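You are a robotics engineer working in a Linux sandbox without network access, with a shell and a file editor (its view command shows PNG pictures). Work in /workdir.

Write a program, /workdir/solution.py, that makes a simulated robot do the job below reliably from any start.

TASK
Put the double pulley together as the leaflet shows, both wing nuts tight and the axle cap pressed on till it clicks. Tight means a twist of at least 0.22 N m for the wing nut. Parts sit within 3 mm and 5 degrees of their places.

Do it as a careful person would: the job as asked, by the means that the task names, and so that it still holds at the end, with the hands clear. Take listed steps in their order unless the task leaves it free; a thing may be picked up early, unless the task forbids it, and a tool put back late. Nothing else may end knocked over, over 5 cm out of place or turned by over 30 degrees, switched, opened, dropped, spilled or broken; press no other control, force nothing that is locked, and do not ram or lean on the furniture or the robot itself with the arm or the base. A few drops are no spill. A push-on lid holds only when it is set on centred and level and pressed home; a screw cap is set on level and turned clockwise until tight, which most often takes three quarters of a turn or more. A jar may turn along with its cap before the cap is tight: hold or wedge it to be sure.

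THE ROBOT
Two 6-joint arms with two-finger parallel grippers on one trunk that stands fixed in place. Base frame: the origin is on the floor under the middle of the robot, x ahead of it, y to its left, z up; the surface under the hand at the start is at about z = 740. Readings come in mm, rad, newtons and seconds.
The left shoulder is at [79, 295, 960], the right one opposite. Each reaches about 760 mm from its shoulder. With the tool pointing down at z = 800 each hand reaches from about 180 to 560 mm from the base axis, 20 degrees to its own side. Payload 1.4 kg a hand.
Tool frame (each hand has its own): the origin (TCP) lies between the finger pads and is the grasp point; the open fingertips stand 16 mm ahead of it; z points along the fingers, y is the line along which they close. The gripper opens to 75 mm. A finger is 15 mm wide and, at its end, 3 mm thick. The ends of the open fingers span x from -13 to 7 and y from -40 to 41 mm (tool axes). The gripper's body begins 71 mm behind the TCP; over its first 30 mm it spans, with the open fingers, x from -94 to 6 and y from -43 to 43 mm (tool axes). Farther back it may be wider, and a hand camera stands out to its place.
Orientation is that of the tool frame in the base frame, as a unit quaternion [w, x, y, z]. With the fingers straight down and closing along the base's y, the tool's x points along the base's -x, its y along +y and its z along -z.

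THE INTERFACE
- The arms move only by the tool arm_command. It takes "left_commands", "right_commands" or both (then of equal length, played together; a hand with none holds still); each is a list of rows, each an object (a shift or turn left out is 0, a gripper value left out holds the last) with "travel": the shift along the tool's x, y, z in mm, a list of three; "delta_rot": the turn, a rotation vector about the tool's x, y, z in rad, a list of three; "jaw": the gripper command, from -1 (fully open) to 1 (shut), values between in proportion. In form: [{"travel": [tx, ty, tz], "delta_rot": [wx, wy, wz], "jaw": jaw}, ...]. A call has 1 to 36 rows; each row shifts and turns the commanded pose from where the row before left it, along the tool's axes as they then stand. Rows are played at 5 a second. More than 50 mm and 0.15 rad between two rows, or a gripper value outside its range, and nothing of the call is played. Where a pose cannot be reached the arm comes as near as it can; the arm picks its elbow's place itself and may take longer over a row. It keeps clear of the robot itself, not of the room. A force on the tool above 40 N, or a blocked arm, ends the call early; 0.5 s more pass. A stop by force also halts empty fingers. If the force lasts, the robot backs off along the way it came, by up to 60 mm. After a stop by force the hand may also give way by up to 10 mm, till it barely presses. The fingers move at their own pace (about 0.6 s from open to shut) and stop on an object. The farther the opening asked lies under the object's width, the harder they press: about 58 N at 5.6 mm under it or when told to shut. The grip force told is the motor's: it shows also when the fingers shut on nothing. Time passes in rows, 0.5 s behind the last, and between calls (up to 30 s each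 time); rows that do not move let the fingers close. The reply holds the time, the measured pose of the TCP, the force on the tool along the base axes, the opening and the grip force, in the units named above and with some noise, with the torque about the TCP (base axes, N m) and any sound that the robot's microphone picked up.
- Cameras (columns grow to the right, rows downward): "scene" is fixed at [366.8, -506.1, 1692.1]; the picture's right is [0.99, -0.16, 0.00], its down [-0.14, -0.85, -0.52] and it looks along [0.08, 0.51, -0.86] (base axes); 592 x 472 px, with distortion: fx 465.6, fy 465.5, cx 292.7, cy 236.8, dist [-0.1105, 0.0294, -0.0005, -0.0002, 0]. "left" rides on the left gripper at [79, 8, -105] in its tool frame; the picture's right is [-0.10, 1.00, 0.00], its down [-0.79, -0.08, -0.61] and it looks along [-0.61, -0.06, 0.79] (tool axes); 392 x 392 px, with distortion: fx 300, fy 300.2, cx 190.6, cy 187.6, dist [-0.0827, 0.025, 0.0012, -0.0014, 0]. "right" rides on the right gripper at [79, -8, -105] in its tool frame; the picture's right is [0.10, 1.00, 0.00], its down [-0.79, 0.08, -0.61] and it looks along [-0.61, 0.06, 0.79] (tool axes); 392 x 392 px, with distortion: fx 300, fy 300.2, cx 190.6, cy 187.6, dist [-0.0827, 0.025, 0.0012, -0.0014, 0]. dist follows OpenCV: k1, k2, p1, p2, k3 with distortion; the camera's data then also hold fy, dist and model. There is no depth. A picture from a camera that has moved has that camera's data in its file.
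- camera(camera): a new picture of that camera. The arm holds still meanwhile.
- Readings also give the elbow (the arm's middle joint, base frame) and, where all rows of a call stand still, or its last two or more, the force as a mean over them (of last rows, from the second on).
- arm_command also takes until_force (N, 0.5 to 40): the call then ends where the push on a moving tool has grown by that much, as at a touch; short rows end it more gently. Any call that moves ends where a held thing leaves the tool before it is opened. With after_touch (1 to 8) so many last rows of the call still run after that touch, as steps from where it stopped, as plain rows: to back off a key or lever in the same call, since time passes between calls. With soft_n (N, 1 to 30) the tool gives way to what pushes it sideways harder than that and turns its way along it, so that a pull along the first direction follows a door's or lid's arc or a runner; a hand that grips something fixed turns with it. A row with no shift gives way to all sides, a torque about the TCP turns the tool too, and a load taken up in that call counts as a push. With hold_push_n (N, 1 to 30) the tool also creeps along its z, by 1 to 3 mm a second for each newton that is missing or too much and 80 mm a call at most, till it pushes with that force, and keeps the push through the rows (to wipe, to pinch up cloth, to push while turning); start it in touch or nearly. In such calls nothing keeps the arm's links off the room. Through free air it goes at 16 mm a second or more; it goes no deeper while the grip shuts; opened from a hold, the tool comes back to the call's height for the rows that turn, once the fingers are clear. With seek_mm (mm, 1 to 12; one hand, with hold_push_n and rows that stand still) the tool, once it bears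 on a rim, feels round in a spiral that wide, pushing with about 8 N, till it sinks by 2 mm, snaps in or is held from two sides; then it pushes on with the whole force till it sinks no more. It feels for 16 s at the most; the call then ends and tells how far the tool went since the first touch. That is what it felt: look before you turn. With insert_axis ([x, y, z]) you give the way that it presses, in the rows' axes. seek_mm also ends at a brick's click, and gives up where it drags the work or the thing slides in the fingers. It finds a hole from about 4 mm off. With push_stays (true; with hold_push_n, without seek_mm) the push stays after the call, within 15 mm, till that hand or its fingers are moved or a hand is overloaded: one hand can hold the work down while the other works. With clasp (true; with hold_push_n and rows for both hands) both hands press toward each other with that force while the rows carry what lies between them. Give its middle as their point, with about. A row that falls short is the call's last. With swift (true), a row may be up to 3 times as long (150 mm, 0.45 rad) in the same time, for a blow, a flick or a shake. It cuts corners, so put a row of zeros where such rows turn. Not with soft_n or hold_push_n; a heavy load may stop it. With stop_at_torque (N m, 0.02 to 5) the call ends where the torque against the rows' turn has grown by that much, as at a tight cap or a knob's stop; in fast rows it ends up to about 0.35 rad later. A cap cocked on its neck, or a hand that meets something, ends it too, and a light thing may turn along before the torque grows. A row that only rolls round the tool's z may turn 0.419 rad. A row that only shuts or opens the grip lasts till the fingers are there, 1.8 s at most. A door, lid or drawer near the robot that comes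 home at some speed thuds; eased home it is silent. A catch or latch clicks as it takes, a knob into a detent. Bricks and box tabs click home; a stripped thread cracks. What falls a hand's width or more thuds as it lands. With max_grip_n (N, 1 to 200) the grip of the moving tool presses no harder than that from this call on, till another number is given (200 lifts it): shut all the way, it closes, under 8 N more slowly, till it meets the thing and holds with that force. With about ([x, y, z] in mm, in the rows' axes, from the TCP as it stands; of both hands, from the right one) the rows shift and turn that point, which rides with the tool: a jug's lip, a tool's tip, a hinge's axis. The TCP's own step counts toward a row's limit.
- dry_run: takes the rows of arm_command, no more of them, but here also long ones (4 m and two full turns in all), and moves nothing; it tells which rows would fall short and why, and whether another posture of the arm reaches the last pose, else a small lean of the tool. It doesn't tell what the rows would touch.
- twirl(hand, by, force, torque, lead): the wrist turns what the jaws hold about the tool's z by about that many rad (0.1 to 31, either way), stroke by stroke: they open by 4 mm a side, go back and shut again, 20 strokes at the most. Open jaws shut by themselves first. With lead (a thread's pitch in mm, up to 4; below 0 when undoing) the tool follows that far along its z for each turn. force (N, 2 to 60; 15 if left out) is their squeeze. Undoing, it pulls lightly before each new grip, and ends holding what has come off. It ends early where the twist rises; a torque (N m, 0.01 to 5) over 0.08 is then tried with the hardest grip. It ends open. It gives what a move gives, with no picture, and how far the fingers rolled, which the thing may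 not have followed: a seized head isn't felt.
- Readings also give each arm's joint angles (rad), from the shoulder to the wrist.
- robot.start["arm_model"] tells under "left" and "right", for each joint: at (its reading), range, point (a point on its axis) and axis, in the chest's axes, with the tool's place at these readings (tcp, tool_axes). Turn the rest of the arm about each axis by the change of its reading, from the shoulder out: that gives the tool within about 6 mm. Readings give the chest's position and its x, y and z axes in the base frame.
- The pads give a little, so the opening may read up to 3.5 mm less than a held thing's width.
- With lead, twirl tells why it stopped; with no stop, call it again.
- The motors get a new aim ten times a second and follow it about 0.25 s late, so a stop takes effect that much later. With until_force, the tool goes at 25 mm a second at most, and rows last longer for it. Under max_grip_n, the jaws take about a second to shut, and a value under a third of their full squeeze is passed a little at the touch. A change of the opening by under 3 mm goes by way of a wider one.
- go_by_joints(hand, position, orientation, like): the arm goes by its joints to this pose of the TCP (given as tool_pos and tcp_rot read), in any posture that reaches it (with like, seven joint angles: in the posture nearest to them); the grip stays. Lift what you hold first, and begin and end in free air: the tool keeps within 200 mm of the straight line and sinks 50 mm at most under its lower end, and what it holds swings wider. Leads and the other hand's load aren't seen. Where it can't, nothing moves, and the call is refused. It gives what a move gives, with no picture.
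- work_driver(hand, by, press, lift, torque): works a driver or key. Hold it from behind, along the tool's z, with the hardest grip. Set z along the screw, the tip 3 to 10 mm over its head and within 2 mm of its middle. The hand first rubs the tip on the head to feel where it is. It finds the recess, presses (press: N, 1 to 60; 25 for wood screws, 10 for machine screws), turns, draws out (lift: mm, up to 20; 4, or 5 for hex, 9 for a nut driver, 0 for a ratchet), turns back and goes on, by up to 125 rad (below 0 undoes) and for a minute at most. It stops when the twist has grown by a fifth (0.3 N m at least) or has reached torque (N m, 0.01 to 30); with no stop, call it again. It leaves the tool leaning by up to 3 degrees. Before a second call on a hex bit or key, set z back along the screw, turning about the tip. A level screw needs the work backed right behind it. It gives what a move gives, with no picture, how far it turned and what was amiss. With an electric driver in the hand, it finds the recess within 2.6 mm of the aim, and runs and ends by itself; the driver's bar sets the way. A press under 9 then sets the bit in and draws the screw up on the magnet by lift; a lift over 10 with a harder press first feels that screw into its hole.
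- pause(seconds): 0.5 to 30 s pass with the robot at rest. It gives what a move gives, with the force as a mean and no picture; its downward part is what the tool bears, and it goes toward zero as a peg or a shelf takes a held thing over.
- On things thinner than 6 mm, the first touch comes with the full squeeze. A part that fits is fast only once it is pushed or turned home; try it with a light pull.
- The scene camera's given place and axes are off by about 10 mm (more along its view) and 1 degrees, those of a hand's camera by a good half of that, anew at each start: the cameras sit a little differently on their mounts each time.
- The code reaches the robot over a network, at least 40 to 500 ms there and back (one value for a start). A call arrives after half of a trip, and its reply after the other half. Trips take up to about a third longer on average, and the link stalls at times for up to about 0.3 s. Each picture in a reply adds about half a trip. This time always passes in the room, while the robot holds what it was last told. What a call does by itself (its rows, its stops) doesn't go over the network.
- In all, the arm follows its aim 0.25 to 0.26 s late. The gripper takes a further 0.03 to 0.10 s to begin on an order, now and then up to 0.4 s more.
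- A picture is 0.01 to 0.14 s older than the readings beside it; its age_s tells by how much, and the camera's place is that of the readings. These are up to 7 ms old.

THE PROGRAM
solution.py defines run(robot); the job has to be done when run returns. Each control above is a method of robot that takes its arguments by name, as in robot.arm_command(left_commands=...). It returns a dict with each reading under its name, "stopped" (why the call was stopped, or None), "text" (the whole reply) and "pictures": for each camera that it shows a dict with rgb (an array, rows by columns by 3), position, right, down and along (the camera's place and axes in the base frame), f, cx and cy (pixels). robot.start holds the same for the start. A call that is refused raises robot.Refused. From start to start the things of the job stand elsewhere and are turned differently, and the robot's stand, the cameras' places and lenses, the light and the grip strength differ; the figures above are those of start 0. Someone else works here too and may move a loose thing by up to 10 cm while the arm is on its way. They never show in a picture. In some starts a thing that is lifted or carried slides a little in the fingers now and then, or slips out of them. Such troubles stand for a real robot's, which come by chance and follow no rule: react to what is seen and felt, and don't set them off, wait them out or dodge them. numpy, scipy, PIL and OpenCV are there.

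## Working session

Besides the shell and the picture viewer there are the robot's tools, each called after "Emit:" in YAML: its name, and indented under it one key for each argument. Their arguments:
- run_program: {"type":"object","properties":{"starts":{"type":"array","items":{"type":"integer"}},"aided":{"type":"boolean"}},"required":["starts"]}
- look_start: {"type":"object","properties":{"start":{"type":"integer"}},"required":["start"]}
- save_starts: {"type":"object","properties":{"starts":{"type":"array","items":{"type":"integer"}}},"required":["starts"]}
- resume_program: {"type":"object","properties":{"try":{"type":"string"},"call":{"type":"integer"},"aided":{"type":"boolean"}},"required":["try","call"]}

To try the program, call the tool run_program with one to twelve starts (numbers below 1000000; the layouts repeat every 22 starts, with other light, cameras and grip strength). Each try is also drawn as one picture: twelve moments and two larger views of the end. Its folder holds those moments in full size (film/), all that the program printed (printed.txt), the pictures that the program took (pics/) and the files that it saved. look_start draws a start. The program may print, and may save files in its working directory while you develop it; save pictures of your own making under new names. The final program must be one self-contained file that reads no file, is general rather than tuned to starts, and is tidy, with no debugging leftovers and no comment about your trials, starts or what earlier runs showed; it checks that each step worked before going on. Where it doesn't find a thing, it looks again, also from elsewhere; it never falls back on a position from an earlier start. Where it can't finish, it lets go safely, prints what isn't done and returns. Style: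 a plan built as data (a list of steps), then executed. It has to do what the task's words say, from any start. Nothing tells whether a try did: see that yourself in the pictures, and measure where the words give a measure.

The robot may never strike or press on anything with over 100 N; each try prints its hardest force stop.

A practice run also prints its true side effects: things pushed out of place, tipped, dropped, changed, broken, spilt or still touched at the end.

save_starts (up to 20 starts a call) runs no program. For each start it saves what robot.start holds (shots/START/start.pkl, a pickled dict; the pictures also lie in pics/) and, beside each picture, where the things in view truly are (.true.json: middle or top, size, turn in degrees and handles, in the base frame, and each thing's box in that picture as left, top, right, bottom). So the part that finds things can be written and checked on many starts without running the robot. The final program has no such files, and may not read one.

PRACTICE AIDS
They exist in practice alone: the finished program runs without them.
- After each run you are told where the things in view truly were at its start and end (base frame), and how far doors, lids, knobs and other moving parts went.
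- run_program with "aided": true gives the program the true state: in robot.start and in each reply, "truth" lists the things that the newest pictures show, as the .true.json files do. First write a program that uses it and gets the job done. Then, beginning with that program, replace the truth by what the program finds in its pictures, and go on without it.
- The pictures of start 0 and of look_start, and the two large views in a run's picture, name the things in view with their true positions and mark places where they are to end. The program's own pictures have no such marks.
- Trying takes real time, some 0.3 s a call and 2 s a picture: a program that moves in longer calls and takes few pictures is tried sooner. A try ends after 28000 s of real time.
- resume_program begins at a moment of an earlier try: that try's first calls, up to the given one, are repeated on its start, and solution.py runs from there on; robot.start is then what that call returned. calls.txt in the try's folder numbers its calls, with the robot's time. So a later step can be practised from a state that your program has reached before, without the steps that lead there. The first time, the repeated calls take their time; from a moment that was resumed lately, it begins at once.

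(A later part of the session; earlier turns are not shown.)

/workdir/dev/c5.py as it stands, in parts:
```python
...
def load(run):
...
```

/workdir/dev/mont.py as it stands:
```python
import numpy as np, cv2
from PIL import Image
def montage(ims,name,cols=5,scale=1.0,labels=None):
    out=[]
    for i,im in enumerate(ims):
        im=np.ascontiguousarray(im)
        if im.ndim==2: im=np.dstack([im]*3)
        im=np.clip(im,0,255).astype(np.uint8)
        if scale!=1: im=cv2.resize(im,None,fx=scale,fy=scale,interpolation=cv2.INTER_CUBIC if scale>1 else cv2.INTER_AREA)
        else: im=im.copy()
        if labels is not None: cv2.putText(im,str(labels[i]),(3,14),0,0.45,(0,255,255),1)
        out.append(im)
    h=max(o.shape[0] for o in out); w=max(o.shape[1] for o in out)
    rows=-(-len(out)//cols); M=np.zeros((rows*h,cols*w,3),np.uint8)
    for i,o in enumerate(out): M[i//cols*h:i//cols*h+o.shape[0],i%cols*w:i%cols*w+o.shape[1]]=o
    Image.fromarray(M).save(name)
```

```bash
cd /workdir; cat > src/a_geometry.py <<'E'
"""Puts the double pulley together as its leaflet shows.

Both hands first survey the table. The survey finds the parts and also calibrates each
arm and its camera. The frame is then set where both hands reach it, and the steps of
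PLAN (at the end of the file) are carried out, each one checked before the next.

Lengths are in mm, angles in rad, forces in N; places are in the robot's base frame.
"""
from dataclasses import dataclass, field

import cv2
import numpy as np
from scipy import ndimage
from scipy.spatial.transform import Rotation

DEG = np.pi / 180


class Trouble(Exception):
    """A step did not work out."""


# --------------------------------------------------------------------------- geometry

UP = np.array([0.0, 0.0, 1.0])
FINGERS_DOWN = np.diag([-1.0, 1.0, -1.0])


def spin(axis, angle):
    """Rotation matrix about base axis 0, 1 or 2, or a stack of them."""
    angle = np.asarray(angle, float)
    i, j, k = axis, (axis + 1) % 3, (axis + 2) % 3
    matrix = np.zeros(angle.shape + (3, 3))
    matrix[..., i, i] = 1
    matrix[..., j, j] = matrix[..., k, k] = np.cos(angle)
    matrix[..., k, j] = np.sin(angle)
    matrix[..., j, k] = -np.sin(angle)
    return matrix


def rotation(vector):
    return Rotation.from_rotvec(vector).as_matrix()


def rotation_vector(matrix):
    return Rotation.from_matrix(matrix).as_rotvec()


def direction(angle):
    """Level unit vector(s) at that angle from the x axis."""
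    angle = np.asarray(angle, float)
    return np.stack([np.cos(angle), np.sin(angle), np.zeros_like(angle)], -1)


def bearing(vector):
    return np.arctan2(vector[1], vector[0])


def wrapped(angle, period=2 * np.pi):
    return (angle + period / 2) % period - period / 2


def apart(a, b):
    """Level distance between points."""
    return np.linalg.norm(np.asarray(a)[..., :2] - np.asarray(b)[..., :2], axis=-1)


def at_height(point, z):
    return np.array([point[0], point[1], z], float)


def attitude(heading, lean=0.0, toward=None):
    """Fingers down, the camera looking along heading, the fingertips leant toward a bearing."""
    toward = heading if toward is None else toward
    return spin(2, toward) @ spin(1, -lean) @ spin(2, heading - toward) @ FINGERS_DOWN


class Pose:
    """A place p and axes R; pose @ pose chains two, pose(points) maps points."""

    def __init__(self, p, R=np.eye(3)):
        self.p, self.R = np.array(p, float), np.array(R, float)

    def __matmul__(self, other):
        return Pose(self.p + self.R @ other.p, self.R @ other.R)

    def __call__(self, points):
        return np.asarray(points, float) @ self.R.T + self.p

    def __add__(self, shift):
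        return Pose(self.p + shift, self.R)

    def inverse(self):
        return Pose(-self.R.T @ self.p, self.R.T)

    @property
    def yaw(self):
        return bearing(self.R[:, 0])


def least_squares(residuals, x, rounds=1, step=1e-3):
    """Gauss-Newton steps with a numerical Jacobian."""
    for _ in range(rounds):
        now = residuals(x)
        jacobian = np.array([residuals(x + d) - now for d in np.eye(len(x)) * step]).T / step
        x = x - np.linalg.solve(jacobian.T @ jacobian, jacobian.T @ now)
    return x
E
cat > src/b_arm.py <<'E'


# --------------------------------------------------------------------------- the arms

UPPER_ARM, FOREARM, WRIST = 264.0, np.array([-60.0, 0.0, 245.0]), 74.0
SHOULDER_OUT, HAND = 20.0, np.array([44.0, 0.0, 166.3])
JOINT_LOW = np.array([-2.4, -1.50, 0.60, -1.50, -1.45, -2.0])
JOINT_HIGH = np.array([2.4, 2.00, 3.00, 1.50, 1.45, 2.0])
TIP = 16.0                      # the fingertips' lead over the grasp point
FULL_OPENING = 75.0
ROW_TRAVEL, ROW_TURN, ROWS_PER_CALL = 45.0, 0.14, 36

# What calibration finds out about an arm: (usual value, spread) of each figure.
ERROR_MODEL = {
    "zero": (np.zeros(6), np.array([0.7, 1.2, 1.2, 3, 3, 3]) * DEG),
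    "sag": (np.array([0.1, -0.15, 0.7, 0.2]) * DEG, np.array([0.04, 0.08, 0.4, 0.2]) * DEG),
    "shift": (np.zeros(3), np.full(3, 4.0)),
    "camera_shift": (np.zeros(3), np.full(3, 5.0)),
    "camera_turn": (np.zeros(3), np.full(3, 0.5 * DEG)),
}
ERROR_COUNT = sum(len(usual) for usual, _ in ERROR_MODEL.values())
MID_POSTURE = np.array([0.0, 0.8, 1.6, 0.74, 0.0, 0.0])


def forward(base, q):
    """Place and axes of the tool for joint angles q (one set or a stack)."""
    axes = spin(2, q[..., 0])
    place = base + axes @ [SHOULDER_OUT, 0, 0]
    for bend, link in ((q[..., 1], [0, 0, UPPER_ARM]), (q[..., 2], FOREARM),
                       (q[..., 3] - np.pi, [0, 0, -WRIST])):
        axes = axes @ spin(1, bend)
        place = place + axes @ link
    axes = axes @ spin(0, q[..., 4]) @ FINGERS_DOWN @ spin(2, q[..., 5])
    return place + axes @ HAND, axes


def wrist_angles(axes):
    """Pitch, side lean and roll of tool axes that are given in the arm's own plane."""
    pitch, side = np.arctan2(axes[0, 2], -axes[2, 2]), np.arcsin(np.clip(axes[1, 2], -1, 1))
    rest = (spin(1, -pitch) @ spin(0, side) @ FINGERS_DOWN).T @ axes
    return pitch, side, np.arctan2(rest[1, 0], rest[0, 0])


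def joints_for(base, pose):
    """Joint angles for a tool pose; the elbow comes out straight where it is too far."""
    wrist = pose.p - pose.R @ HAND - base
    swing = bearing(wrist)
    pitch, side, roll = wrist_angles(spin(2, -swing) @ pose.R)
    out = np.hypot(*wrist[:2]) - WRIST * np.sin(pitch) - SHOULDER_OUT
    up = wrist[2] + WRIST * np.cos(pitch)
    forearm = np.linalg.norm(FOREARM)
    cosine = (out ** 2 + up ** 2 - UPPER_ARM ** 2 - forearm ** 2) / (2 * UPPER_ARM * forearm)
    bend = np.arccos(np.clip(cosine, -1, 1))
    shoulder = np.arctan2(out, up) - np.arctan2(forearm * np.sin(bend), UPPER_ARM + forearm * np.cos(bend))
    elbow = bend + np.arctan2(-FOREARM[0], FOREARM[2])
    return np.array([swing, shoulder, elbow, np.pi - pitch - shoulder - elbow, side, roll])


def joint_errors(q, errors):
    """How far the links truly stand from the motors' readings: zero points and sag."""
    shoulder, elbow = q[..., 1], q[..., 1] + q[..., 2]
    pitch = np.pi - elbow - q[..., 3]
    on_elbow = 1.55 * np.sin(pitch) + 0.0186 * (FOREARM[2] * np.sin(elbow) + FOREARM[0] * np.cos(elbow)) - 4.5
    on_shoulder = on_elbow + 0.0294 * UPPER_ARM * np.sin(shoulder) - 4.0
    total = np.broadcast_to(errors["zero"], q.shape).copy()
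    total[..., 1:5] += errors["sag"] * np.stack([on_shoulder, on_elbow, np.sin(pitch), np.sin(q[..., 4])], -1)
    return total


class Arm:
    """One arm with its hand. Poses are true ones unless they are called read or aim."""

    def __init__(self, robot, name):
        self.robot, self.name = robot, name
        self.side = side = 1 if name == "left" else -1
        self.base = np.array([60.0, 300.0 * side, 960.0])
        self.mount = Pose([79.2, 7.75 * side, -104.7], Rotation.from_matrix(np.array(
            [[-0.0974 * side, 0.9952, 0], [-0.7867, -0.077 * side, -0.6125],
             [-0.6096, -0.0597 * side, 0.7905]]).T).as_matrix())
        self.set_errors(np.zeros(ERROR_COUNT))
        self.reply = robot.start
        self.reading_bias = np.zeros(3)
        self.aim = self.read_pose()

    # Calibration

    def set_errors(self, scores):
        """Takes the arm's errors as multiples of their spreads."""
        self.scores, self.errors, at = np.array(scores), {}, 0
        for key, (usual, spread) in ERROR_MODEL.items():
            self.errors[key] = usual + spread * scores[at:at + len(usual)]
            at += len(usual)
        drift = forward(0, MID_POSTURE + self.errors["zero"])[0] - forward(0, MID_POSTURE)[0]
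        self.true_base = self.base + self.errors["shift"] - drift
        self.true_mount = Pose(self.mount.p + self.errors["camera_shift"],
                               rotation(self.errors["camera_turn"]) @ self.mount.R)

    def true_tool(self, q):
        return forward(self.true_base, q + joint_errors(q, self.errors))

    def read_joints_for(self, pose):
        true = joints_for(self.true_base, pose)
        return true - joint_errors(true - joint_errors(true, self.errors), self.errors)

    def as_read(self, pose):
        return Pose(*forward(self.base, self.read_joints_for(pose)))

    def room(self, pose):
        """How far the joints stay from their working limits; below zero is out of reach."""
        q = self.read_joints_for(pose)
        return min((q - JOINT_LOW).min(), (JOINT_HIGH - q).min())

    # Readings

    def read_pose(self):
        w, x, y, z = self.reply[f"{self.name}_tcp_rot"]
        return Pose(self.reply[f"{self.name}_tool_pos"] + self.reading_bias,
                    Rotation.from_quat([x, y, z, w]).as_matrix())

    @property
    def pose(self):
        return Pose(*self.true_tool(joints_for(self.base, self.read_pose())))

    @property
    def opening(self):
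        return self.reply[f"{self.name}_width"]

    @property
    def force(self):
        return np.array(self.reply[f"{self.name}_force"])

    def bearing_of(self, point):
        return bearing(point - self.base)

    def look(self):
        picture = self.robot.camera(camera=self.name)["pictures"][self.name]
        axes = np.array([picture["right"], picture["down"], picture["along"]]).T
        tool = Pose(picture["position"], Rotation.from_matrix(axes).as_matrix()) @ self.mount.inverse()
        self.reading_bias += 0.3 * (tool.p - self.read_pose().p)
        return View(self, picture, joints_for(self.base, tool))

    # Motion

    def play(self, aims, opening=None, **options):
        """Plays one row for each aim. Tells whether all were played without a stop."""
        for first in range(0, len(aims), ROWS_PER_CALL):
            rows = []
            for aim in aims[first:first + ROWS_PER_CALL]:
                step, self.aim = self.aim.inverse() @ aim, aim
                rows.append({"travel": step.p.round(4).tolist(),
                             "delta_rot": rotation_vector(step.R).round(7).tolist()})
                if opening is not None:
                    rows[-1]["jaw"] = float(np.clip(1 - 2 * opening / FULL_OPENING, -1, 1))
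            self.reply = self.robot.arm_command(**{f"{self.name}_commands": rows}, **options)
            stopped = self.reply["stopped"]
            if stopped or "hold_push_n" in options or "out of reach" in self.reply["text"]:
                self.aim = self.read_pose()
            if stopped:
                return False
        return True

    def to_polar(self, pose):
        offset = pose.p - self.base
        swing = bearing(offset)
        return np.r_[swing, np.hypot(*offset[:2]), offset[2], wrist_angles(spin(2, -swing) @ pose.R)]

    def from_polar(self, polar):
        swing, out, up, pitch, side, roll = polar
        return Pose(self.base + out * direction(swing) + up * UP,
                    spin(2, swing) @ spin(1, -pitch) @ spin(0, side) @ FINGERS_DOWN @ spin(2, roll))

    def route(self, start, goal, travel=ROW_TRAVEL):
        """Aims that lead round the arm's base from one pose to another, easing in and out."""
        a, b = self.to_polar(start), self.to_polar(goal)
        change = np.abs(b - a)
        length = np.linalg.norm([change[0] * max(a[1], b[1]), change[1], change[2]])
        count = int(1.35 * max(length / travel, (change[0] + np.linalg.norm(change[3:])) / ROW_TURN)) + 1
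        share = np.arange(1, count + 1) / count
        aims = []
        for part in share - 0.3 * np.sin(2 * np.pi * share) / (2 * np.pi):
            polar = a + part * (b - a)
            while self.read_joints_for(self.from_polar(polar))[2] < JOINT_LOW[2] - 0.2 and polar[1] > 200:
                polar[1] -= 1
            aims.append(self.as_read(self.from_polar(polar)))
        return aims

    def go(self, *goals, travel=ROW_TRAVEL, opening=None):
        """Moves through free air by way of these poses."""
        start, aims = Pose(*self.true_tool(joints_for(self.base, self.aim))), []
        for goal in goals:
            aims += self.route(start, goal, travel)
            start = goal
        if not self.play(aims, opening):
            raise Trouble(f"the {self.name} arm was stopped: {self.reply['stopped']}")

    def steer(self, goal, travel=12.0, gain=1.0, **options):
        """Moves the aim by what the tool is short of the goal, which also takes up friction."""
        now, wanted = self.read_pose(), self.as_read(goal)
        shift, turn = gain * (wanted.p - now.p), gain * rotation_vector(wanted.R @ now.R.T)
        count = int(max(np.linalg.norm(shift) / travel, np.linalg.norm(turn) / ROW_TURN)) + 1
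        return self.play([Pose(self.aim.p + shift * share, rotation(turn * share) @ self.aim.R)
                          for share in np.arange(1, count + 1) / count], **options)

    def wait(self, rows=1, opening=None, **options):
        return self.play([self.aim] * rows, opening, **options)

    def park(self):
        self.go(self.from_polar([45 * DEG * self.side, 270, -20, 0, 0, 0]))
E
cat > src/c_view.py <<'E'


# --------------------------------------------------------------------------- pictures

class View:
    """A picture of a hand's camera, with the means to go between pixels and places."""

    def __init__(self, arm, picture, joints):
        self.arm, self.joints, self.opening = arm, joints, arm.opening
        self.rgb = np.asarray(picture["rgb"])
        self.focal = np.array([picture["f"], picture.get("fy", picture["f"])])
        self.centre = np.array([picture["cx"], picture["cy"]])
        self.distortion = np.array(picture.get("dist", np.zeros(5)), float)
        self.relocate()

    def relocate(self):
        self.tool = Pose(*self.arm.true_tool(self.joints))
        self.camera = self.tool @ self.arm.true_mount

    def pixels(self, points):
        seen = (np.asarray(points, float) - self.camera.p) @ self.camera.R
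        x, y = np.moveaxis(np.clip(seen[..., :2] / np.maximum(seen[..., 2:], 1e-3), -1.5, 1.5), -1, 0)
        k1, k2, p1, p2, _ = self.distortion
        r = x * x + y * y
        radial = 1 + k1 * r + k2 * r * r
        return np.stack([x * radial + 2 * p1 * x * y + p2 * (r + 2 * x * x),
                         y * radial + 2 * p2 * x * y + p1 * (r + 2 * y * y)], -1) * self.focal + self.centre

    def sights(self, pixels):
        """Directions, in the camera's axes, in which these pixels look."""
        pixels = np.asarray(pixels, float)
        flat = cv2.undistortPoints(((pixels - self.centre) / self.focal).reshape(-1, 1, 2), np.eye(3), self.distortion)
        return np.c_[flat[:, 0], np.ones(len(flat))].reshape(pixels.shape[:-1] + (3,))
E
cat > dev/wrap.py <<'E'


# ---- development wrapper
import pickle, time, os, sys, traceback
np.set_printoptions(precision=2, suppress=True, linewidth=220)
class Logged:
    def __init__(s, robot):
        s.r = robot; s.start = robot.start; s.Refused = robot.Refused; s.n = 0
        s.f = open('log.pkl', 'wb'); pickle.dump(('start', None, robot.start), s.f); s.truth = robot.start.get('truth'); s.time = 0
    def __getattr__(s, name):
        def call(**k):
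            r = getattr(s.r, name)(**k); s.n += 1; s.truth = r.get('truth', s.truth); s.time = r.get('time', s.time)
            pickle.dump((name, k, r), s.f); s.f.flush(); return r
        return call
E
cat > dev/e4.py <<'E'
SURVEY = [(-20,290,900,0,0,0),(-25,470,900,0,25,0),(-3,470,900,0,25,0),(19,470,900,0,25,0),(41,470,900,0,25,0),
 (50,430,880,85,0,0),(28,450,860,85,0,0),(6,430,890,85,0,0),(-16,450,860,85,0,0),(-30,420,880,0,0,0),(-8,470,850,-85,0,0),(14,430,890,-85,0,0),(36,470,850,-85,0,0),(58,430,890,-85,0,0),
 (55,290,900,0,0,0),(18,290,900,0,0,0),(10,500,830,0,40,0),(25,540,860,70,20,0),(0,540,860,-70,20,0)]
def run(robot):
    robot = Logged(robot); arms = [Arm(robot, n) for n in ('left', 'right')]
    for a in arms: a.park()
    for a in arms:
        for az, r, z, rel, lean, _ in SURVEY:
            az = -az*DEG*a.side; P = Pose(at_height(a.base + r*direction(az), z), attitude(az - rel*DEG*a.side, lean*DEG, az))
            a.go(P); a.wait(); a.look()
        a.park()
E
cat src/a_geometry.py src/b_arm.py src/c_view.py dev/wrap.py dev/e4.py > solution.py
cat > /tmp/t.py <<'E'
exec(open('/workdir/solution.py').read())
class R: start=pickle.load(open('/workdir/shots/1/start.pkl','rb'))
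for n in('left','right'):
    a=Arm(R,n); prev=a.pose; print(a.pose.p,a.read_pose().p)
    for az, r, z, rel, lean, _ in SURVEY:
        az = -az*DEG*a.side; P = Pose(at_height(a.base + r*direction(az), z), attitude(az - rel*DEG*a.side, lean*DEG, az))
        rt=[a.as_read(prev)]+a.route(prev,P); st=[(x.inverse()@y) for x,y in zip(rt,rt[1:])]; prev=P
        print(P.p,round(a.room(P),2),a.read_joints_for(P),len(st),round(max(np.linalg.norm(s.p) for s in st),1),round(max(np.linalg.norm(rotation_vector(s.R)) for s in st),3), np.abs(a.true_tool(a.read_joints_for(P))[0]-P.p).max().round(3))
E
python3 /tmp/t.py
```

```text
[363.19 214.27 960.84] [363.1 214.3 960. ]
[332.51 399.19 900.  ] 0.46 [0.35 0.28 1.83 1.04 0.   0.  ] 9 28.7 0.05 0.0
[485.96 498.63 900.  ] 0.8 [ 0.44  0.56  1.44  0.7   0.   -0.  ] 6 38.3 0.094 0.0
[529.36 324.6  900.  ] 0.8 [ 0.05  0.56  1.44  0.7  -0.    0.  ] 6 37.6 0.08 0.0
[504.39 146.98 900.  ] 0.8 [-0.33  0.56  1.44  0.7   0.   -0.  ] 6 37.6 0.08 0.0
[414.71  -8.35 900.  ] 0.8 [-0.72  0.56  1.44  0.7   0.   -0.  ] 6 37.6 0.08 0.0
[336.4 -29.4 880. ] 0.34 [-0.97  0.69  1.3   1.16  0.    1.38] 17 6.4 0.129 0.0
[457.33  88.74 860.  ] 0.35 [-0.58  0.79  1.2   1.15  0.    1.39] 6 35.8 0.08 0.0
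[487.64 255.05 890.  ] 0.31 [-0.21  0.68  1.27  1.19  0.    1.38] 6 36.1 0.08 0.0
[492.57 424.04 860.  ] 0.35 [0.18 0.79 1.2  1.15 0.   1.39] 6 36.1 0.08 0.0
[423.73 510.   880.  ] 0.25 [ 0.52  0.81  1.07  1.25  0.   -0.  ] 17 8.6 0.132 0.0
[525.43 365.41 850.  ] 0.31 [ 0.23  0.89  1.05  1.19  0.   -1.39] 19 12.3 0.075 0.0
[477.23 195.97 890.  ] 0.31 [-0.14  0.68  1.27  1.19  0.   -1.38] 6 38.1 0.08 0.0
[440.24  23.74 850.  ] 0.31 [-0.54  0.89  1.05  1.19  0.   -1.39] 6 38.1 0.08 0.0
[287.87 -64.66 890.  ] 0.31 [-0.91  0.68  1.27  1.19  0.   -1.38] 6 38.1 0.08 0.0
[226.34  62.45 900.  ] 0.46 [-0.96  0.28  1.83  1.04  0.    0.  ] 15 12.3 0.124 0.0
[335.81 210.39 900.  ] 0.46 [-0.31  0.28  1.83  1.04  0.   -0.  ] 7 34.5 0.119 0.0
[552.4  213.18 830.  ] 1.19 [-0.17  0.59  1.79  0.05  0.    0.  ] 9 32.9 0.104 0.0
[549.41  71.79 860.  ] 0.47 [-0.52  0.88  1.07  0.83  0.03  1.14] 15 12.6 0.129 0.0
[600. 300. 860.] 0.47 [ 0.08  0.88  1.07  0.83 -0.03 -1.14] 28 11.0 0.132 0.0
[ 277.12 -439.87  959.45] [ 277.  -439.8  958.1]
[ 332.51 -399.19  900.  ] 0.46 [-0.35  0.28  1.83  1.04  0.   -0.  ] 8 14.5 0.056 0.0
[ 485.96 -498.63  900.  ] 0.8 [-0.44  0.56  1.44  0.7  -0.    0.  ] 6 38.3 0.094 0.0
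[ 529.36 -324.6   900.  ] 0.8 [-0.05  0.56  1.44  0.7   0.   -0.  ] 6 37.6 0.08 0.0
[ 504.39 -146.98  900.  ] 0.8 [ 0.33  0.56  1.44  0.7  -0.    0.  ] 6 37.6 0.08 0.0
[414.71   8.35 900.  ] 0.8 [ 0.72  0.56  1.44  0.7  -0.    0.  ] 6 37.6 0.08 0.0
[336.4  29.4 880. ] 0.34 [ 0.97  0.69  1.3   1.16  0.   -1.38] 17 6.4 0.129 0.0
[457.33 -88.74 860.  ] 0.35 [ 0.58  0.79  1.2   1.15  0.   -1.39] 6 35.8 0.08 0.0
[ 487.64 -255.05  890.  ] 0.31 [ 0.21  0.68  1.27  1.19  0.   -1.38] 6 36.1 0.08 0.0
[ 492.57 -424.04  860.  ] 0.35 [-0.18  0.79  1.2   1.15  0.   -1.39] 6 36.1 0.08 0.0
[ 423.73 -510.    880.  ] 0.25 [-0.52  0.81  1.07  1.25  0.    0.  ] 17 8.6 0.132 0.0
[ 525.43 -365.41  850.  ] 0.31 [-0.23  0.89  1.05  1.19  0.    1.39] 19 12.3 0.075 0.0
[ 477.23 -195.97  890.  ] 0.31 [0.14 0.68 1.27 1.19 0.   1.38] 6 38.1 0.08 0.0
[440.24 -23.74 850.  ] 0.31 [0.54 0.89 1.05 1.19 0.   1.39] 6 38.1 0.08 0.0
[287.87  64.66 890.  ] 0.31 [0.91 0.68 1.27 1.19 0.   1.38] 6 38.1 0.08 0.0
[226.34 -62.45 900.  ] 0.46 [ 0.96  0.28  1.83  1.04  0.   -0.  ] 15 12.3 0.124 0.0
[ 335.81 -210.39  900.  ] 0.46 [0.31 0.28 1.83 1.04 0.   0.  ] 7 34.5 0.119 0.0
[ 552.4  -213.18  830.  ] 1.19 [ 0.17  0.59  1.79  0.05 -0.   -0.  ] 9 32.9 0.104 0.0
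[549.41 -71.79 860.  ] 0.47 [ 0.52  0.88  1.07  0.83 -0.03 -1.14] 15 12.6 0.129 0.0
[ 600. -300.  860.] 0.47 [-0.08  0.88  1.07  0.83  0.03  1.14] 28 11.0 0.132 0.0
```

Emit:
run_program:
  starts: [0,2,3,4,5,6,7,9,10,11,12,13]
  aided: true

```text
start 0: the program ran to its end; ended at 157 s after 118 calls; force stops 0; side effects: none; picture: runs/007_start0/film.png
truly, at the start (base frame, mm): pulley frame middle [412.0, 30.0, 766.0], turned -177.0 degrees; pulley wheel middle [523.0, -76.0, 750.0], turned 42.0 degrees; cheek plate middle [552.0, 434.0, 760.0], turned -102.0 degrees; eye plate middle [450.0, 457.0, 760.0], turned -102.0 degrees; brass spacer middle [403.0, -255.0, 751.0], turned 84.0 degrees; brass spacer middle [536.0, 76.0, 747.0], turned -2.0 degrees; pulley wheel middle [436.0, -58.0, 750.0], turned -102.0 degrees; brass spacer middle [727.0, -213.0, 747.0], turned 64.0 degrees; brass spacer middle [429.0, -331.0, 747.0], turned -45.0 degrees; wing nut middle [522.0, 9.0, 750.0], turned -27.0 degrees; wing nut middle [420.0, -130.0, 754.0], turned -161.0 degrees; axle cap middle [585.0, 237.0, 747.0], turned -179.0 degrees; plate tray middle [503.0, 441.0, 749.0], turned -102.0 degrees; wheel tray middle [518.0, -147.0, 747.0], turned -90.0 degrees
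truly, at the end (base frame, mm): pulley frame middle [412.0, 30.0, 766.0], turned -177.0 degrees; pulley wheel middle [523.0, -76.0, 750.0], turned 42.0 degrees; cheek plate middle [552.0, 434.0, 760.0], turned -102.0 degrees; eye plate middle [450.0, 457.0, 760.0], turned -102.0 degrees; brass spacer middle [403.0, -255.0, 751.0], turned 84.0 degrees; brass spacer middle [536.0, 76.0, 747.0], turned -2.0 degrees; pulley wheel middle [436.0, -58.0, 750.0], turned -102.0 degrees; brass spacer middle [727.0, -213.0, 747.0], turned 64.0 degrees; brass spacer middle [429.0, -331.0, 747.0], turned -45.0 degrees; wing nut middle [522.0, 9.0, 750.0], turned -27.0 degrees; wing nut middle [420.0, -130.0, 754.0], turned -161.0 degrees; axle cap middle [585.0, 237.0, 747.0], turned -179.0 degrees; plate tray middle [503.0, 441.0, 749.0], turned -102.0 degrees

start 2: the program ran to its end; ended at 146 s after 118 calls; force stops 0; side effects: none; picture: runs/007_start2/film.png
truly, at the start (base frame, mm): pulley frame middle [390.0, 189.0, 766.0], turned -81.0 degrees; pulley wheel middle [436.0, -231.0, 750.0], turned -12.0 degrees; cheek plate middle [539.0, 439.0, 760.0], turned -92.0 degrees; eye plate middle [434.0, 444.0, 760.0], turned -92.0 degrees; brass spacer middle [621.0, -337.0, 747.0], turned -112.0 degrees; brass spacer middle [333.0, -159.0, 747.0], turned 28.0 degrees; pulley wheel middle [475.0, -356.0, 746.0], turned 119.0 degrees; brass spacer middle [629.0, 41.0, 747.0], turned -95.0 degrees; brass spacer middle [522.0, 61.0, 747.0], turned -158.0 degrees; wing nut middle [671.0, -72.0, 750.0], turned -108.0 degrees; wing nut middle [608.0, 105.0, 750.0], turned -118.0 degrees; axle cap middle [559.0, -188.0, 751.0], turned 16.0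 degrees; plate tray middle [489.0, 436.0, 749.0], turned -92.0 degrees
truly, at the end (base frame, mm): pulley frame middle [390.0, 189.0, 766.0], turned -81.0 degrees; pulley wheel middle [436.0, -231.0, 750.0], turned -12.0 degrees; cheek plate middle [539.0, 439.0, 760.0], turned -92.0 degrees; eye plate middle [434.0, 444.0, 760.0], turned -92.0 degrees; brass spacer middle [621.0, -337.0, 747.0], turned -112.0 degrees; brass spacer middle [333.0, -159.0, 747.0], turned 28.0 degrees; pulley wheel middle [475.0, -356.0, 746.0], turned 119.0 degrees; plate tray middle [489.0, 436.0, 749.0], turned -92.0 degrees

start 3: the program ran to its end; ended at 169 s after 118 calls; force stops 0; side effects: none; picture: runs/007_start3/film.png
truly, at the start (base frame, mm): pulley frame middle [449.0, -83.0, 766.0], turned -1.0 degrees; pulley wheel middle [585.0, -316.0, 750.0], turned -71.0 degrees; cheek plate middle [538.0, 224.0, 760.0], turned -79.0 degrees; eye plate middle [435.0, 205.0, 760.0], turned -79.0 degrees; brass spacer middle [565.0, -512.0, 747.0], turned 127.0 degrees; brass spacer middle [678.0, -333.0, 747.0], turned -179.0 degrees; pulley wheel middle [577.0, -412.0, 750.0], turned 154.0 degrees; brass spacer middle [462.0, -250.0, 751.0], turned -96.0 degrees; brass spacer middle [373.0, -184.0, 747.0], turned -9.0 degrees; wing nut middle [665.0, 1.0, 750.0], turned 60.0 degrees; wing nut middle [518.0, -169.0, 750.0], turned 116.0 degrees; axle cap middle [616.0, -510.0, 747.0], turned 4.0 degrees; plate tray middle [490.0, 210.0, 749.0], turned -79.0 degrees; wheel tray middle [516.0, -342.0, 747.0], turned -89.0 degrees
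truly, at the end (base frame, mm): pulley frame middle [449.0, -83.0, 766.0], turned -1.0 degrees; pulley wheel middle [585.0, -316.0, 750.0], turned -71.0 degrees; cheek plate middle [538.0, 224.0, 760.0], turned -79.0 degrees; eye plate middle [435.0, 205.0, 760.0], turned -79.0 degrees; brass spacer middle [565.0, -512.0, 747.0], turned 127.0 degrees; brass spacer middle [678.0, -333.0, 747.0], turned -179.0 degrees; pulley wheel middle [577.0, -412.0, 750.0], turned 154.0 degrees; brass spacer middle [462.0, -250.0, 751.0], turned -96.0 degrees; brass spacer middle [373.0, -184.0, 747.0], turned -9.0 degrees; wing nut middle [665.0, 1.0, 750.0], turned 60.0 degrees; wing nut middle [518.0, -169.0, 750.0], turned 116.0 degrees; axle cap middle [616.0, -510.0, 747.0], turned 4.0 degrees; blue tray middle [413.0, 733.0, 755.0], turned -90.0 degrees; wheel tray middle [516.0, -342.0, 747.0], turned -89.0 degrees; plate tray middle [490.0, 210.0, 749.0], turned -79.0 degrees

start 4: the program ran to its end; ended at 193 s after 118 calls; force stops 0; side effects: none; picture: runs/007_start4/film.png
truly, at the start (base frame, mm): pulley frame middle [425.0, 100.0, 766.0], turned 36.0 degrees; pulley wheel middle [409.0, -417.0, 746.0], turned -164.0 degrees; cheek plate middle [573.0, 341.0, 760.0], turned -77.0 degrees; eye plate middle [471.0, 319.0, 760.0], turned -77.0 degrees; brass spacer middle [299.0, -282.0, 747.0], turned 57.0 degrees; brass spacer middle [561.0, -13.0, 747.0], turned -53.0 degrees; pulley wheel middle [592.0, -265.0, 750.0], turned 165.0 degrees; brass spacer middle [485.0, -7.0, 747.0], turned 20.0 degrees; brass spacer middle [555.0, -156.0, 751.0], turned -10.0 degrees; wing nut middle [519.0, -95.0, 750.0], turned 58.0 degrees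; wing nut middle [629.0, -9.0, 750.0], turned -64.0 degrees; axle cap middle [400.0, -155.0, 751.0], turned -104.0 degrees; wheel tray middle [518.0, -247.0, 747.0], turned -90.0 degrees; plate tray middle [525.0, 326.0, 749.0], turned -77.0 degrees
truly, at the end (base frame, mm): pulley frame middle [425.0, 100.0, 766.0], turned 36.0 degrees; pulley wheel middle [409.0, -417.0, 746.0], turned -164.0 degrees; cheek plate middle [573.0, 341.0, 760.0], turned -77.0 degrees; brass spacer middle [299.0, -282.0, 747.0], turned 57.0 degrees; brass spacer middle [561.0, -13.0, 747.0], turned -53.0 degrees; pulley wheel middle [592.0, -265.0, 750.0], turned 165.0 degrees; brass spacer middle [485.0, -7.0, 747.0], turned 20.0 degrees; brass spacer middle [555.0, -156.0, 751.0], turned -10.0 degrees; wing nut middle [519.0, -95.0, 750.0], turned 58.0 degrees; wing nut middle [629.0, -9.0, 750.0], turned -64.0 degrees; axle cap middle [400.0, -155.0, 751.0], turned -104.0 degrees; plate tray middle [525.0, 326.0, 749.0], turned -77.0 degrees; wheel tray middle [518.0, -247.0, 747.0], turned -90.0 degrees

start 5: the program ran to its end; ended at 146 s after 118 calls; force stops 0; side effects: none; picture: runs/007_start5/film.png
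truly, at the start (base frame, mm): pulley frame middle [357.0, 177.0, 766.0], turned -5.0 degrees; pulley wheel middle [643.0, 194.0, 746.0], turned -97.0 degrees; cheek plate middle [535.0, 404.0, 760.0], turned -78.0 degrees; eye plate middle [432.0, 383.0, 760.0], turned -78.0 degrees; brass spacer middle [539.0, -246.0, 751.0], turned 13.0 degrees; brass spacer middle [645.0, 8.0, 747.0], turned 102.0 degrees; pulley wheel middle [481.0, 73.0, 746.0], turned 120.0 degrees; brass spacer middle [678.0, -139.0, 747.0], turned -64.0 degrees; brass spacer middle [235.0, -158.0, 747.0], turned -31.0 degrees; wing nut middle [334.0, 14.0, 750.0], turned 49.0 degrees; wing nut middle [465.0, -160.0, 754.0], turned 106.0 degrees; axle cap middle [525.0, -316.0, 747.0], turned -52.0 degrees; plate tray middle [487.0, 389.0, 749.0], turned -78.0 degrees; wheel tray middle [518.0, -147.0, 747.0], turned -90.0 degrees
truly, at the end (base frame, mm): pulley frame middle [357.0, 177.0, 766.0], turned -5.0 degrees; pulley wheel middle [643.0, 194.0, 746.0], turned -97.0 degrees; cheek plate middle [535.0, 404.0, 760.0], turned -78.0 degrees; eye plate middle [432.0, 383.0, 760.0], turned -78.0 degrees; brass spacer middle [539.0, -246.0, 751.0], turned 13.0 degrees; brass spacer middle [645.0, 8.0, 747.0], turned 102.0 degrees; pulley wheel middle [481.0, 73.0, 746.0], turned 120.0 degrees; brass spacer middle [678.0, -139.0, 747.0], turned -64.0 degrees; brass spacer middle [235.0, -158.0, 747.0], turned -31.0 degrees; wing nut middle [334.0, 14.0, 750.0], turned 49.0 degrees; wing nut middle [465.0, -160.0, 754.0], turned 106.0 degrees; axle cap middle [525.0, -316.0, 747.0], turned -52.0 degrees; plate tray middle [487.0, 389.0, 749.0], turned -78.0 degrees

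start 6: the program ran to its end; ended at 184 s after 118 calls; force stops 0; side effects: none; picture: runs/007_start6/film.png
truly, at the start (base frame, mm): pulley frame middle [529.0, 136.0, 766.0], turned -19.0 degrees; pulley wheel middle [586.0, -205.0, 750.0], turned 91.0 degrees; cheek plate middle [558.0, 383.0, 760.0], turned -92.0 degrees; eye plate middle [453.0, 388.0, 760.0], turned -92.0 degrees; brass spacer middle [649.0, 27.0, 747.0], turned -43.0 degrees; brass spacer middle [640.0, 73.0, 747.0], turned 71.0 degrees; pulley wheel middle [410.0, 33.0, 746.0], turned 35.0 degrees; brass spacer middle [482.0, -407.0, 747.0], turned -122.0 degrees; brass spacer middle [684.0, -167.0, 747.0], turned 0.0 degrees; wing nut middle [359.0, 212.0, 750.0], turned -170.0 degrees; wing nut middle [441.0, -60.0, 750.0], turned -175.0 degrees; axle cap middle [696.0, -256.0, 747.0], turned 81.0 degrees; wheel tray middle [498.0, -215.0, 747.0], turned -87.0 degrees; plate tray middle [508.0, 381.0, 749.0], turned -92.0 degrees
truly, at the end (base frame, mm): pulley frame middle [529.0, 136.0, 766.0], turned -19.0 degrees; pulley wheel middle [586.0, -205.0, 750.0], turned 91.0 degrees; cheek plate middle [558.0, 383.0, 760.0], turned -92.0 degrees; eye plate middle [453.0, 388.0, 760.0], turned -92.0 degrees; brass spacer middle [649.0, 27.0, 747.0], turned -43.0 degrees; brass spacer middle [640.0, 73.0, 747.0], turned 71.0 degrees; pulley wheel middle [410.0, 33.0, 746.0], turned 35.0 degrees; brass spacer middle [482.0, -407.0, 747.0], turned -122.0 degrees; brass spacer middle [684.0, -167.0, 747.0], turned 0.0 degrees; wing nut middle [441.0, -60.0, 750.0], turned -175.0 degrees; axle cap middle [696.0, -256.0, 747.0], turned 81.0 degrees; plate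 tray middle [508.0, 381.0, 749.0], turned -92.0 degrees; wheel tray middle [498.0, -215.0, 747.0], turned -87.0 degrees

start 7: the program ran to its end; ended at 156 s after 118 calls; force stops 0; side effects: none; picture: runs/007_start7/film.png
truly, at the start (base frame, mm): pulley frame middle [417.0, 60.0, 766.0], turned 143.0 degrees; pulley wheel middle [642.0, 130.0, 746.0], turned 177.0 degrees; cheek plate middle [591.0, 380.0, 760.0], turned -91.0 degrees; eye plate middle [486.0, 383.0, 760.0], turned -91.0 degrees; brass spacer middle [430.0, -91.0, 747.0], turned -18.0 degrees; brass spacer middle [556.0, -300.0, 751.0], turned -63.0 degrees; pulley wheel middle [638.0, -247.0, 750.0], turned 180.0 degrees; brass spacer middle [590.0, -365.0, 747.0], turned 84.0 degrees; brass spacer middle [523.0, -184.0, 751.0], turned 112.0 degrees; wing nut middle [448.0, -361.0, 750.0], turned -38.0 degrees; wing nut middle [653.0, -389.0, 750.0], turned 112.0 degrees; axle cap middle [297.0, -114.0, 747.0], turned 160.0 degrees; plate tray middle [541.0, 376.0, 749.0], turned -91.0 degrees
truly, at the end (base frame, mm): pulley frame middle [417.0, 60.0, 766.0], turned 143.0 degrees; pulley wheel middle [642.0, 130.0, 746.0], turned 177.0 degrees; cheek plate middle [591.0, 380.0, 760.0], turned -91.0 degrees; eye plate middle [486.0, 383.0, 760.0], turned -91.0 degrees; brass spacer middle [430.0, -91.0, 747.0], turned -18.0 degrees; brass spacer middle [556.0, -300.0, 751.0], turned -63.0 degrees; pulley wheel middle [638.0, -247.0, 750.0], turned 180.0 degrees; brass spacer middle [590.0, -365.0, 747.0], turned 84.0 degrees; brass spacer middle [523.0, -184.0, 751.0], turned 112.0 degrees; wing nut middle [448.0, -361.0, 750.0], turned -38.0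 degrees; wing nut middle [653.0, -389.0, 750.0], turned 112.0 degrees; axle cap middle [297.0, -114.0, 747.0], turned 160.0 degrees; plate tray middle [541.0, 376.0, 749.0], turned -91.0 degrees

start 9: the program ran to its end; ended at 197 s after 118 calls; force stops 0; side effects: none; picture: runs/007_start9/film.png
truly, at the start (base frame, mm): pulley frame middle [611.0, 23.0, 766.0], turned -172.0 degrees; pulley wheel middle [476.0, -112.0, 746.0], turned -108.0 degrees; cheek plate middle [542.0, 289.0, 760.0], turned -96.0 degrees; eye plate middle [438.0, 301.0, 760.0], turned -96.0 degrees; brass spacer middle [574.0, -61.0, 747.0], turned -165.0 degrees; brass spacer middle [638.0, -89.0, 747.0], turned 83.0 degrees; pulley wheel middle [285.0, -292.0, 746.0], turned -5.0 degrees; brass spacer middle [488.0, -426.0, 747.0], turned 7.0 degrees; brass spacer middle [469.0, 21.0, 747.0], turned -141.0 degrees; wing nut middle [258.0, -227.0, 750.0], turned 5.0 degrees; wing nut middle [623.0, -230.0, 754.0], turned -121.0 degrees; axle cap middle [399.0, -277.0, 752.0], turned -22.0 degrees; wheel tray middle [518.0, -297.0, 747.0], turned -90.0 degrees; plate tray middle [492.0, 290.0, 749.0], turned -96.0 degrees
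truly, at the end (base frame, mm): pulley frame middle [611.0, 23.0, 766.0], turned -172.0 degrees; cheek plate middle [542.0, 289.0, 760.0], turned -96.0 degrees; eye plate middle [438.0, 301.0, 760.0], turned -96.0 degrees; brass spacer middle [638.0, -89.0, 747.0], turned 83.0 degrees; pulley wheel middle [285.0, -292.0, 746.0], turned -5.0 degrees; brass spacer middle [488.0, -426.0, 747.0], turned 7.0 degrees; wing nut middle [258.0, -227.0, 750.0], turned 5.0 degrees; axle cap middle [399.0, -277.0, 752.0], turned -22.0 degrees; plate tray middle [492.0, 290.0, 749.0], turned -96.0 degrees; wheel tray middle [518.0, -297.0, 747.0], turned -90.0 degrees; blue tray middle [413.0, 783.0, 755.0], turned -90.0 degrees

start 10: the program ran to its end; ended at 191 s after 118 calls; force stops 0; side effects: none; picture: runs/007_start10/film.png
truly, at the start (base frame, mm): pulley frame middle [613.0, -49.0, 766.0], turned 54.0 degrees; pulley wheel middle [350.0, -198.0, 746.0], turned -4.0 degrees; cheek plate middle [561.0, 195.0, 760.0], turned -104.0 degrees; eye plate middle [460.0, 222.0, 760.0], turned -104.0 degrees; brass spacer middle [704.0, -475.0, 747.0], turned 147.0 degrees; brass spacer middle [406.0, -312.0, 751.0], turned 68.0 degrees; pulley wheel middle [446.0, -186.0, 746.0], turned 16.0 degrees; brass spacer middle [563.0, -177.0, 747.0], turned 157.0 degrees; brass spacer middle [627.0, -182.0, 747.0], turned -86.0 degrees; wing nut middle [489.0, -46.0, 750.0], turned 148.0 degrees; wing nut middle [431.0, -40.0, 750.0], turned 113.0 degrees; axle cap middle [411.0, -529.0, 747.0], turned -48.0 degrees; wheel tray middle [518.0, -347.0, 747.0], turned -90.0 degrees; plate tray middle [512.0, 203.0, 749.0], turned -104.0 degrees
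truly, at the end (base frame, mm): pulley frame middle [613.0, -49.0, 766.0], turned 54.0 degrees; pulley wheel middle [350.0, -198.0, 746.0], turned -4.0 degrees; cheek plate middle [561.0, 195.0, 760.0], turned -104.0 degrees; eye plate middle [460.0, 222.0, 760.0], turned -104.0 degrees; brass spacer middle [704.0, -475.0, 747.0], turned 147.0 degrees; brass spacer middle [406.0, -312.0, 751.0], turned 68.0 degrees; pulley wheel middle [446.0, -186.0, 746.0], turned 16.0 degrees; wing nut middle [489.0, -46.0, 750.0], turned 148.0 degrees; wing nut middle [431.0, -40.0, 750.0], turned 113.0 degrees; axle cap middle [411.0, -529.0, 747.0], turned -48.0 degrees; blue tray middle [413.0, 733.0, 755.0], turned -90.0 degrees; wheel tray middle [518.0, -347.0, 747.0], turned -90.0 degrees; plate tray middle [512.0, 203.0, 749.0], turned -104.0 degrees

start 11: the program ran to its end; ended at 211 s after 118 calls; force stops 0; side effects: none; picture: runs/007_start11/film.png
truly, at the start (base frame, mm): pulley frame middle [655.0, -128.0, 766.0], turned 97.0 degrees; pulley wheel middle [563.0, -26.0, 746.0], turned 5.0 degrees; cheek plate middle [539.0, 230.0, 760.0], turned -84.0 degrees; eye plate middle [435.0, 221.0, 760.0], turned -84.0 degrees; brass spacer middle [333.0, -125.0, 747.0], turned 134.0 degrees; brass spacer middle [537.0, -116.0, 747.0], turned -107.0 degrees; pulley wheel middle [499.0, -268.0, 750.0], turned -49.0 degrees; brass spacer middle [412.0, -434.0, 751.0], turned 104.0 degrees; brass spacer middle [484.0, -152.0, 747.0], turned -55.0 degrees; wing nut middle [406.0, -102.0, 750.0], turned 83.0 degrees; wing nut middle [409.0, -214.0, 750.0], turned -25.0 degrees; axle cap middle [556.0, -175.0, 747.0], turned -80.0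 degrees; plate tray middle [490.0, 221.0, 749.0], turned -84.0 degrees; wheel tray middle [503.0, -354.0, 747.0], turned -88.0 degrees
truly, at the end (base frame, mm): pulley frame middle [655.0, -128.0, 766.0], turned 97.0 degrees; pulley wheel middle [563.0, -26.0, 746.0], turned 5.0 degrees; cheek plate middle [539.0, 230.0, 760.0], turned -84.0 degrees; eye plate middle [435.0, 221.0, 760.0], turned -84.0 degrees; brass spacer middle [333.0, -125.0, 747.0], turned 134.0 degrees; brass spacer middle [537.0, -116.0, 747.0], turned -107.0 degrees; pulley wheel middle [499.0, -268.0, 750.0], turned -49.0 degrees; brass spacer middle [412.0, -434.0, 751.0], turned 104.0 degrees; brass spacer middle [484.0, -152.0, 747.0], turned -55.0 degrees; wing nut middle [406.0, -102.0, 750.0], turned 83.0 degrees; axle cap middle [556.0, -175.0, 747.0], turned -80.0 degrees; wheel tray middle [503.0, -354.0, 747.0], turned -88.0 degrees; blue tray middle [413.0, 733.0, 755.0], turned -90.0 degrees; plate tray middle [490.0, 221.0, 749.0], turned -84.0 degrees

start 12: the program ran to its end; ended at 158 s after 118 calls; force stops 0; side effects: none; picture: runs/007_start12/film.png
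truly, at the start (base frame, mm): pulley frame middle [410.0, 89.0, 766.0], turned 55.0 degrees; pulley wheel middle [574.0, 152.0, 746.0], turned 90.0 degrees; cheek plate middle [607.0, 364.0, 760.0], turned -114.0 degrees; eye plate middle [512.0, 408.0, 760.0], turned -114.0 degrees; brass spacer middle [732.0, -155.0, 747.0], turned -143.0 degrees; brass spacer middle [444.0, -350.0, 747.0], turned -27.0 degrees; pulley wheel middle [656.0, -43.0, 746.0], turned 81.0 degrees; brass spacer middle [652.0, 66.0, 747.0], turned -160.0 degrees; brass spacer middle [580.0, 98.0, 747.0], turned -78.0 degrees; wing nut middle [515.0, -303.0, 754.0], turned -180.0 degrees; wing nut middle [544.0, -168.0, 754.0], turned 174.0 degrees; axle cap middle [543.0, -357.0, 747.0], turned 68.0 degrees; plate tray middle [560.0, 380.0, 749.0], turned -114.0 degrees
truly, at the end (base frame, mm): pulley frame middle [410.0, 89.0, 766.0], turned 55.0 degrees; pulley wheel middle [574.0, 152.0, 746.0], turned 90.0 degrees; cheek plate middle [607.0, 364.0, 760.0], turned -114.0 degrees; eye plate middle [512.0, 408.0, 760.0], turned -114.0 degrees; brass spacer middle [732.0, -155.0, 747.0], turned -143.0 degrees; brass spacer middle [444.0, -350.0, 747.0], turned -27.0 degrees; pulley wheel middle [656.0, -43.0, 746.0], turned 81.0 degrees; brass spacer middle [652.0, 66.0, 747.0], turned -160.0 degrees; brass spacer middle [580.0, 98.0, 747.0], turned -78.0 degrees; wing nut middle [515.0, -303.0, 754.0], turned -180.0 degrees; wing nut middle [544.0, -168.0, 754.0], turned 174.0 degrees; axle cap middle [543.0, -357.0, 747.0], turned 68.0 degrees; plate tray middle [560.0, 380.0, 749.0], turned -114.0 degrees

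start 13: the program ran to its end; ended at 155 s after 118 calls; force stops 0; side effects: none; picture: runs/007_start13/film.png
truly, at the start (base frame, mm): pulley frame middle [621.0, -10.0, 766.0], turned 12.0 degrees; pulley wheel middle [304.0, -400.0, 746.0], turned 45.0 degrees; cheek plate middle [549.0, 202.0, 760.0], turned -88.0 degrees; eye plate middle [444.0, 199.0, 760.0], turned -88.0 degrees; brass spacer middle [606.0, -427.0, 751.0], turned 139.0 degrees; brass spacer middle [444.0, -395.0, 751.0], turned 35.0 degrees; pulley wheel middle [517.0, -438.0, 750.0], turned -78.0 degrees; brass spacer middle [670.0, -234.0, 747.0], turned -101.0 degrees; brass spacer middle [428.0, -190.0, 747.0], turned 141.0 degrees; wing nut middle [460.0, -447.0, 754.0], turned -86.0 degrees; wing nut middle [613.0, -184.0, 750.0], turned 116.0 degrees; axle cap middle [429.0, -315.0, 751.0], turned 68.0 degrees; wheel tray middle [518.0, -347.0, 747.0], turned -90.0 degrees; plate tray middle [499.0, 196.0, 749.0], turned -88.0 degrees
truly, at the end (base frame, mm): pulley frame middle [621.0, -10.0, 766.0], turned 12.0 degrees; pulley wheel middle [304.0, -400.0, 746.0], turned 45.0 degrees; cheek plate middle [549.0, 202.0, 760.0], turned -88.0 degrees; brass spacer middle [606.0, -427.0, 751.0], turned 139.0 degrees; brass spacer middle [444.0, -395.0, 751.0], turned 35.0 degrees; pulley wheel middle [517.0, -438.0, 750.0], turned -78.0 degrees; brass spacer middle [428.0, -190.0, 747.0], turned 141.0 degrees; wing nut middle [460.0, -447.0, 754.0], turned -86.0 degrees; axle cap middle [429.0, -315.0, 751.0], turned 68.0 degrees; blue tray middle [413.0, 733.0, 755.0], turned -90.0 degrees; wheel tray middle [518.0, -347.0, 747.0], turned -90.0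 degrees; plate tray middle [499.0, 196.0, 749.0], turned -88.0 degrees
```

```bash
cd /workdir; ls runs; df -h . | tail -1
```

```text
003_start4
004_start0
005_start1
005_start16
005_start8
006_start1
007_start0
007_start10
007_start11
007_start12
007_start13
007_start2
007_start3
007_start4
007_start5
007_start6
007_start7
007_start9
/dev/vda        252G  2.2G   79G   3% /
```

```bash
cd /workdir; cat >> src/c_view.py <<'E'

    def lift(self, pixels, z):
        """Where the lines of sight through these pixels meet the level z."""
        rays = self.sights(pixels) @ self.camera.R.T
        return self.camera.p + rays * ((z - self.camera.p[2]) / rays[..., 2:])

    def colours(self, points):
        """The picture's colours at these places, on a logarithmic scale."""
        pixels = self.pixels(points).astype(np.float32)
        grid = pixels.reshape(-1, pixels.shape[-2], 2)
        seen = cv2.remap(self.rgb.astype(np.float32), grid, None, cv2.INTER_CUBIC, borderMode=cv2.BORDER_REPLICATE)
        return np.log(seen.clip(0) + 8).reshape(pixels.shape[:-1] + (3,))

    def fingertips(self):
        return self.tool(FINGERTIPS + np.outer([-0.5, 0.5], [0, self.opening, 0]))

    def shows(self, points):
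        """Whether places are in the picture and not behind the hand's own fingers."""
        u, v = np.moveaxis(self.pixels(points), -1, 0)
        height, width = self.rgb.shape[:2]
        free = (u > 1) & (u < width - 2) & (v > 1) & (v < height - 2)
        for outward, (tip_u, tip_v) in zip((-1, 1), self.pixels(self.fingertips())):
            below, beside = v - tip_v + 3, outward * (u - tip_u)
            inner = -4 - np.minimum(below * self.opening / 200, 3 + self.opening / 8)
            free &= (below < 135) & ~((below > 0) & (beside > inner) & (beside < 4 + np.maximum(0.6 * below, below - 16)))
        return free

    def steepness(self, points):
        """Sine of the angle at which the camera looks down on places, and their distance."""
        ray = self.camera.p - points
        distance = np.linalg.norm(ray, axis=-1)
        return ray[..., 2] / distance, distance


def level_grid(centre, half, step=1.0):
    """Places on a level square; rows go along y, columns along x."""
    offsets = np.arange(-half, half + step / 2, step)
    return centre + np.stack([*np.meshgrid(offsets, offsets), np.zeros((len(offsets),) * 2)], -1)
E
sed -i 's/^FULL_OPENING = 75.0/FULL_OPENING = 75.0\nFINGERTIPS = np.array([[6.0, -1.65, 15.7], [6.0, 1.65, 15.7]])      # their corners that the camera sees, when shut/' src/b_arm.py
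cat > dev/ld.py <<'E'
import sys,glob,pickle,json,os
sys.path.insert(0,'/workdir/dev')
for _f in sorted(glob.glob('/workdir/src/*.py')): exec(compile(open(_f).read(),_f,'exec'))
from mont import montage
np.set_printoptions(precision=2,suppress=True,linewidth=220)
def readlog(run):
    L=[]
    with open(f'/workdir/runs/{run}/log.pkl','rb') as f:
        while True:
            try: L.append(pickle.load(f))
            except EOFError: return L
class Fake:
    def __init__(s,start): s.start=start
    def camera(s,camera): return s.next
def loadviews(run):
    L=readlog(run); r=Fake(L[0][2]); arms={n:Arm(r,n) for n in('left','right')}; V=[]; truth=list(L[0][2].get('truth',[]))
    for i,(n,k,x) in enumerate(L[1:]):
        for t in x.get('truth',[]):
            if not any(u['name']==t['name'] and u['centre']==t['centre'] for u in truth): truth.append(t)
        if n=='camera':
            if k['camera']=='scene': continue
            r.next=x; v=arms[k['camera']].look(); v.call=i+1; v.truth=x.get('truth'); V.append(v)
        elif 'left_tool_pos' in x:
            for a in arms.values(): a.reply=x
    return arms,V,truth
def marks(truth):
    M=[]
    for t in truth:
        c=np.array(t['centre']); foot,top=t['foot_top_z']; u=direction(t['yaw']*DEG); n=t['name']
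        if n=='brass spacer': M.append(('spacer',at_height(c,top)))
        if n=='pulley wheel': M.append(('wheel',at_height(c,top)))
        if n=='wing nut': M.append(('nut',at_height(c,foot+11)))
        if n=='axle cap': M.append(('cap',at_height(c,top)))
        if n=='cheek plate': M+=[('cheek',at_height(c+s*u,top)) for s in(-50,0,50)]
        if n=='eye plate': M+=[('eye',at_height(c+(s+7.5)*u,top)) for s in(-50,0,50)]+[('ring',at_height(c+81.5*u,top))]
    return M
RUNS=[os.path.basename(p) for p in sorted(glob.glob('/workdir/runs/007_*'))]
E
cat > /tmp/t.py <<'E'
exec(open('/workdir/dev/ld.py').read())
arms,V,truth=loadviews('007_start4')
ims=[]
for v in V[19:]+V[:1]:
    im=v.rgb.copy(); uv=np.stack(np.meshgrid(np.arange(392.),np.arange(392.)),-1); P=v.camera(v.sights(uv)*200); m=v.shows(P)
    im[m^ndimage.binary_erosion(m)]=(0,255,0); ims.append(im)
montage(ims,'tmp/a.png',cols=5,scale=0.95)
E
python3 /tmp/t.py
```

```text
(no output)
```

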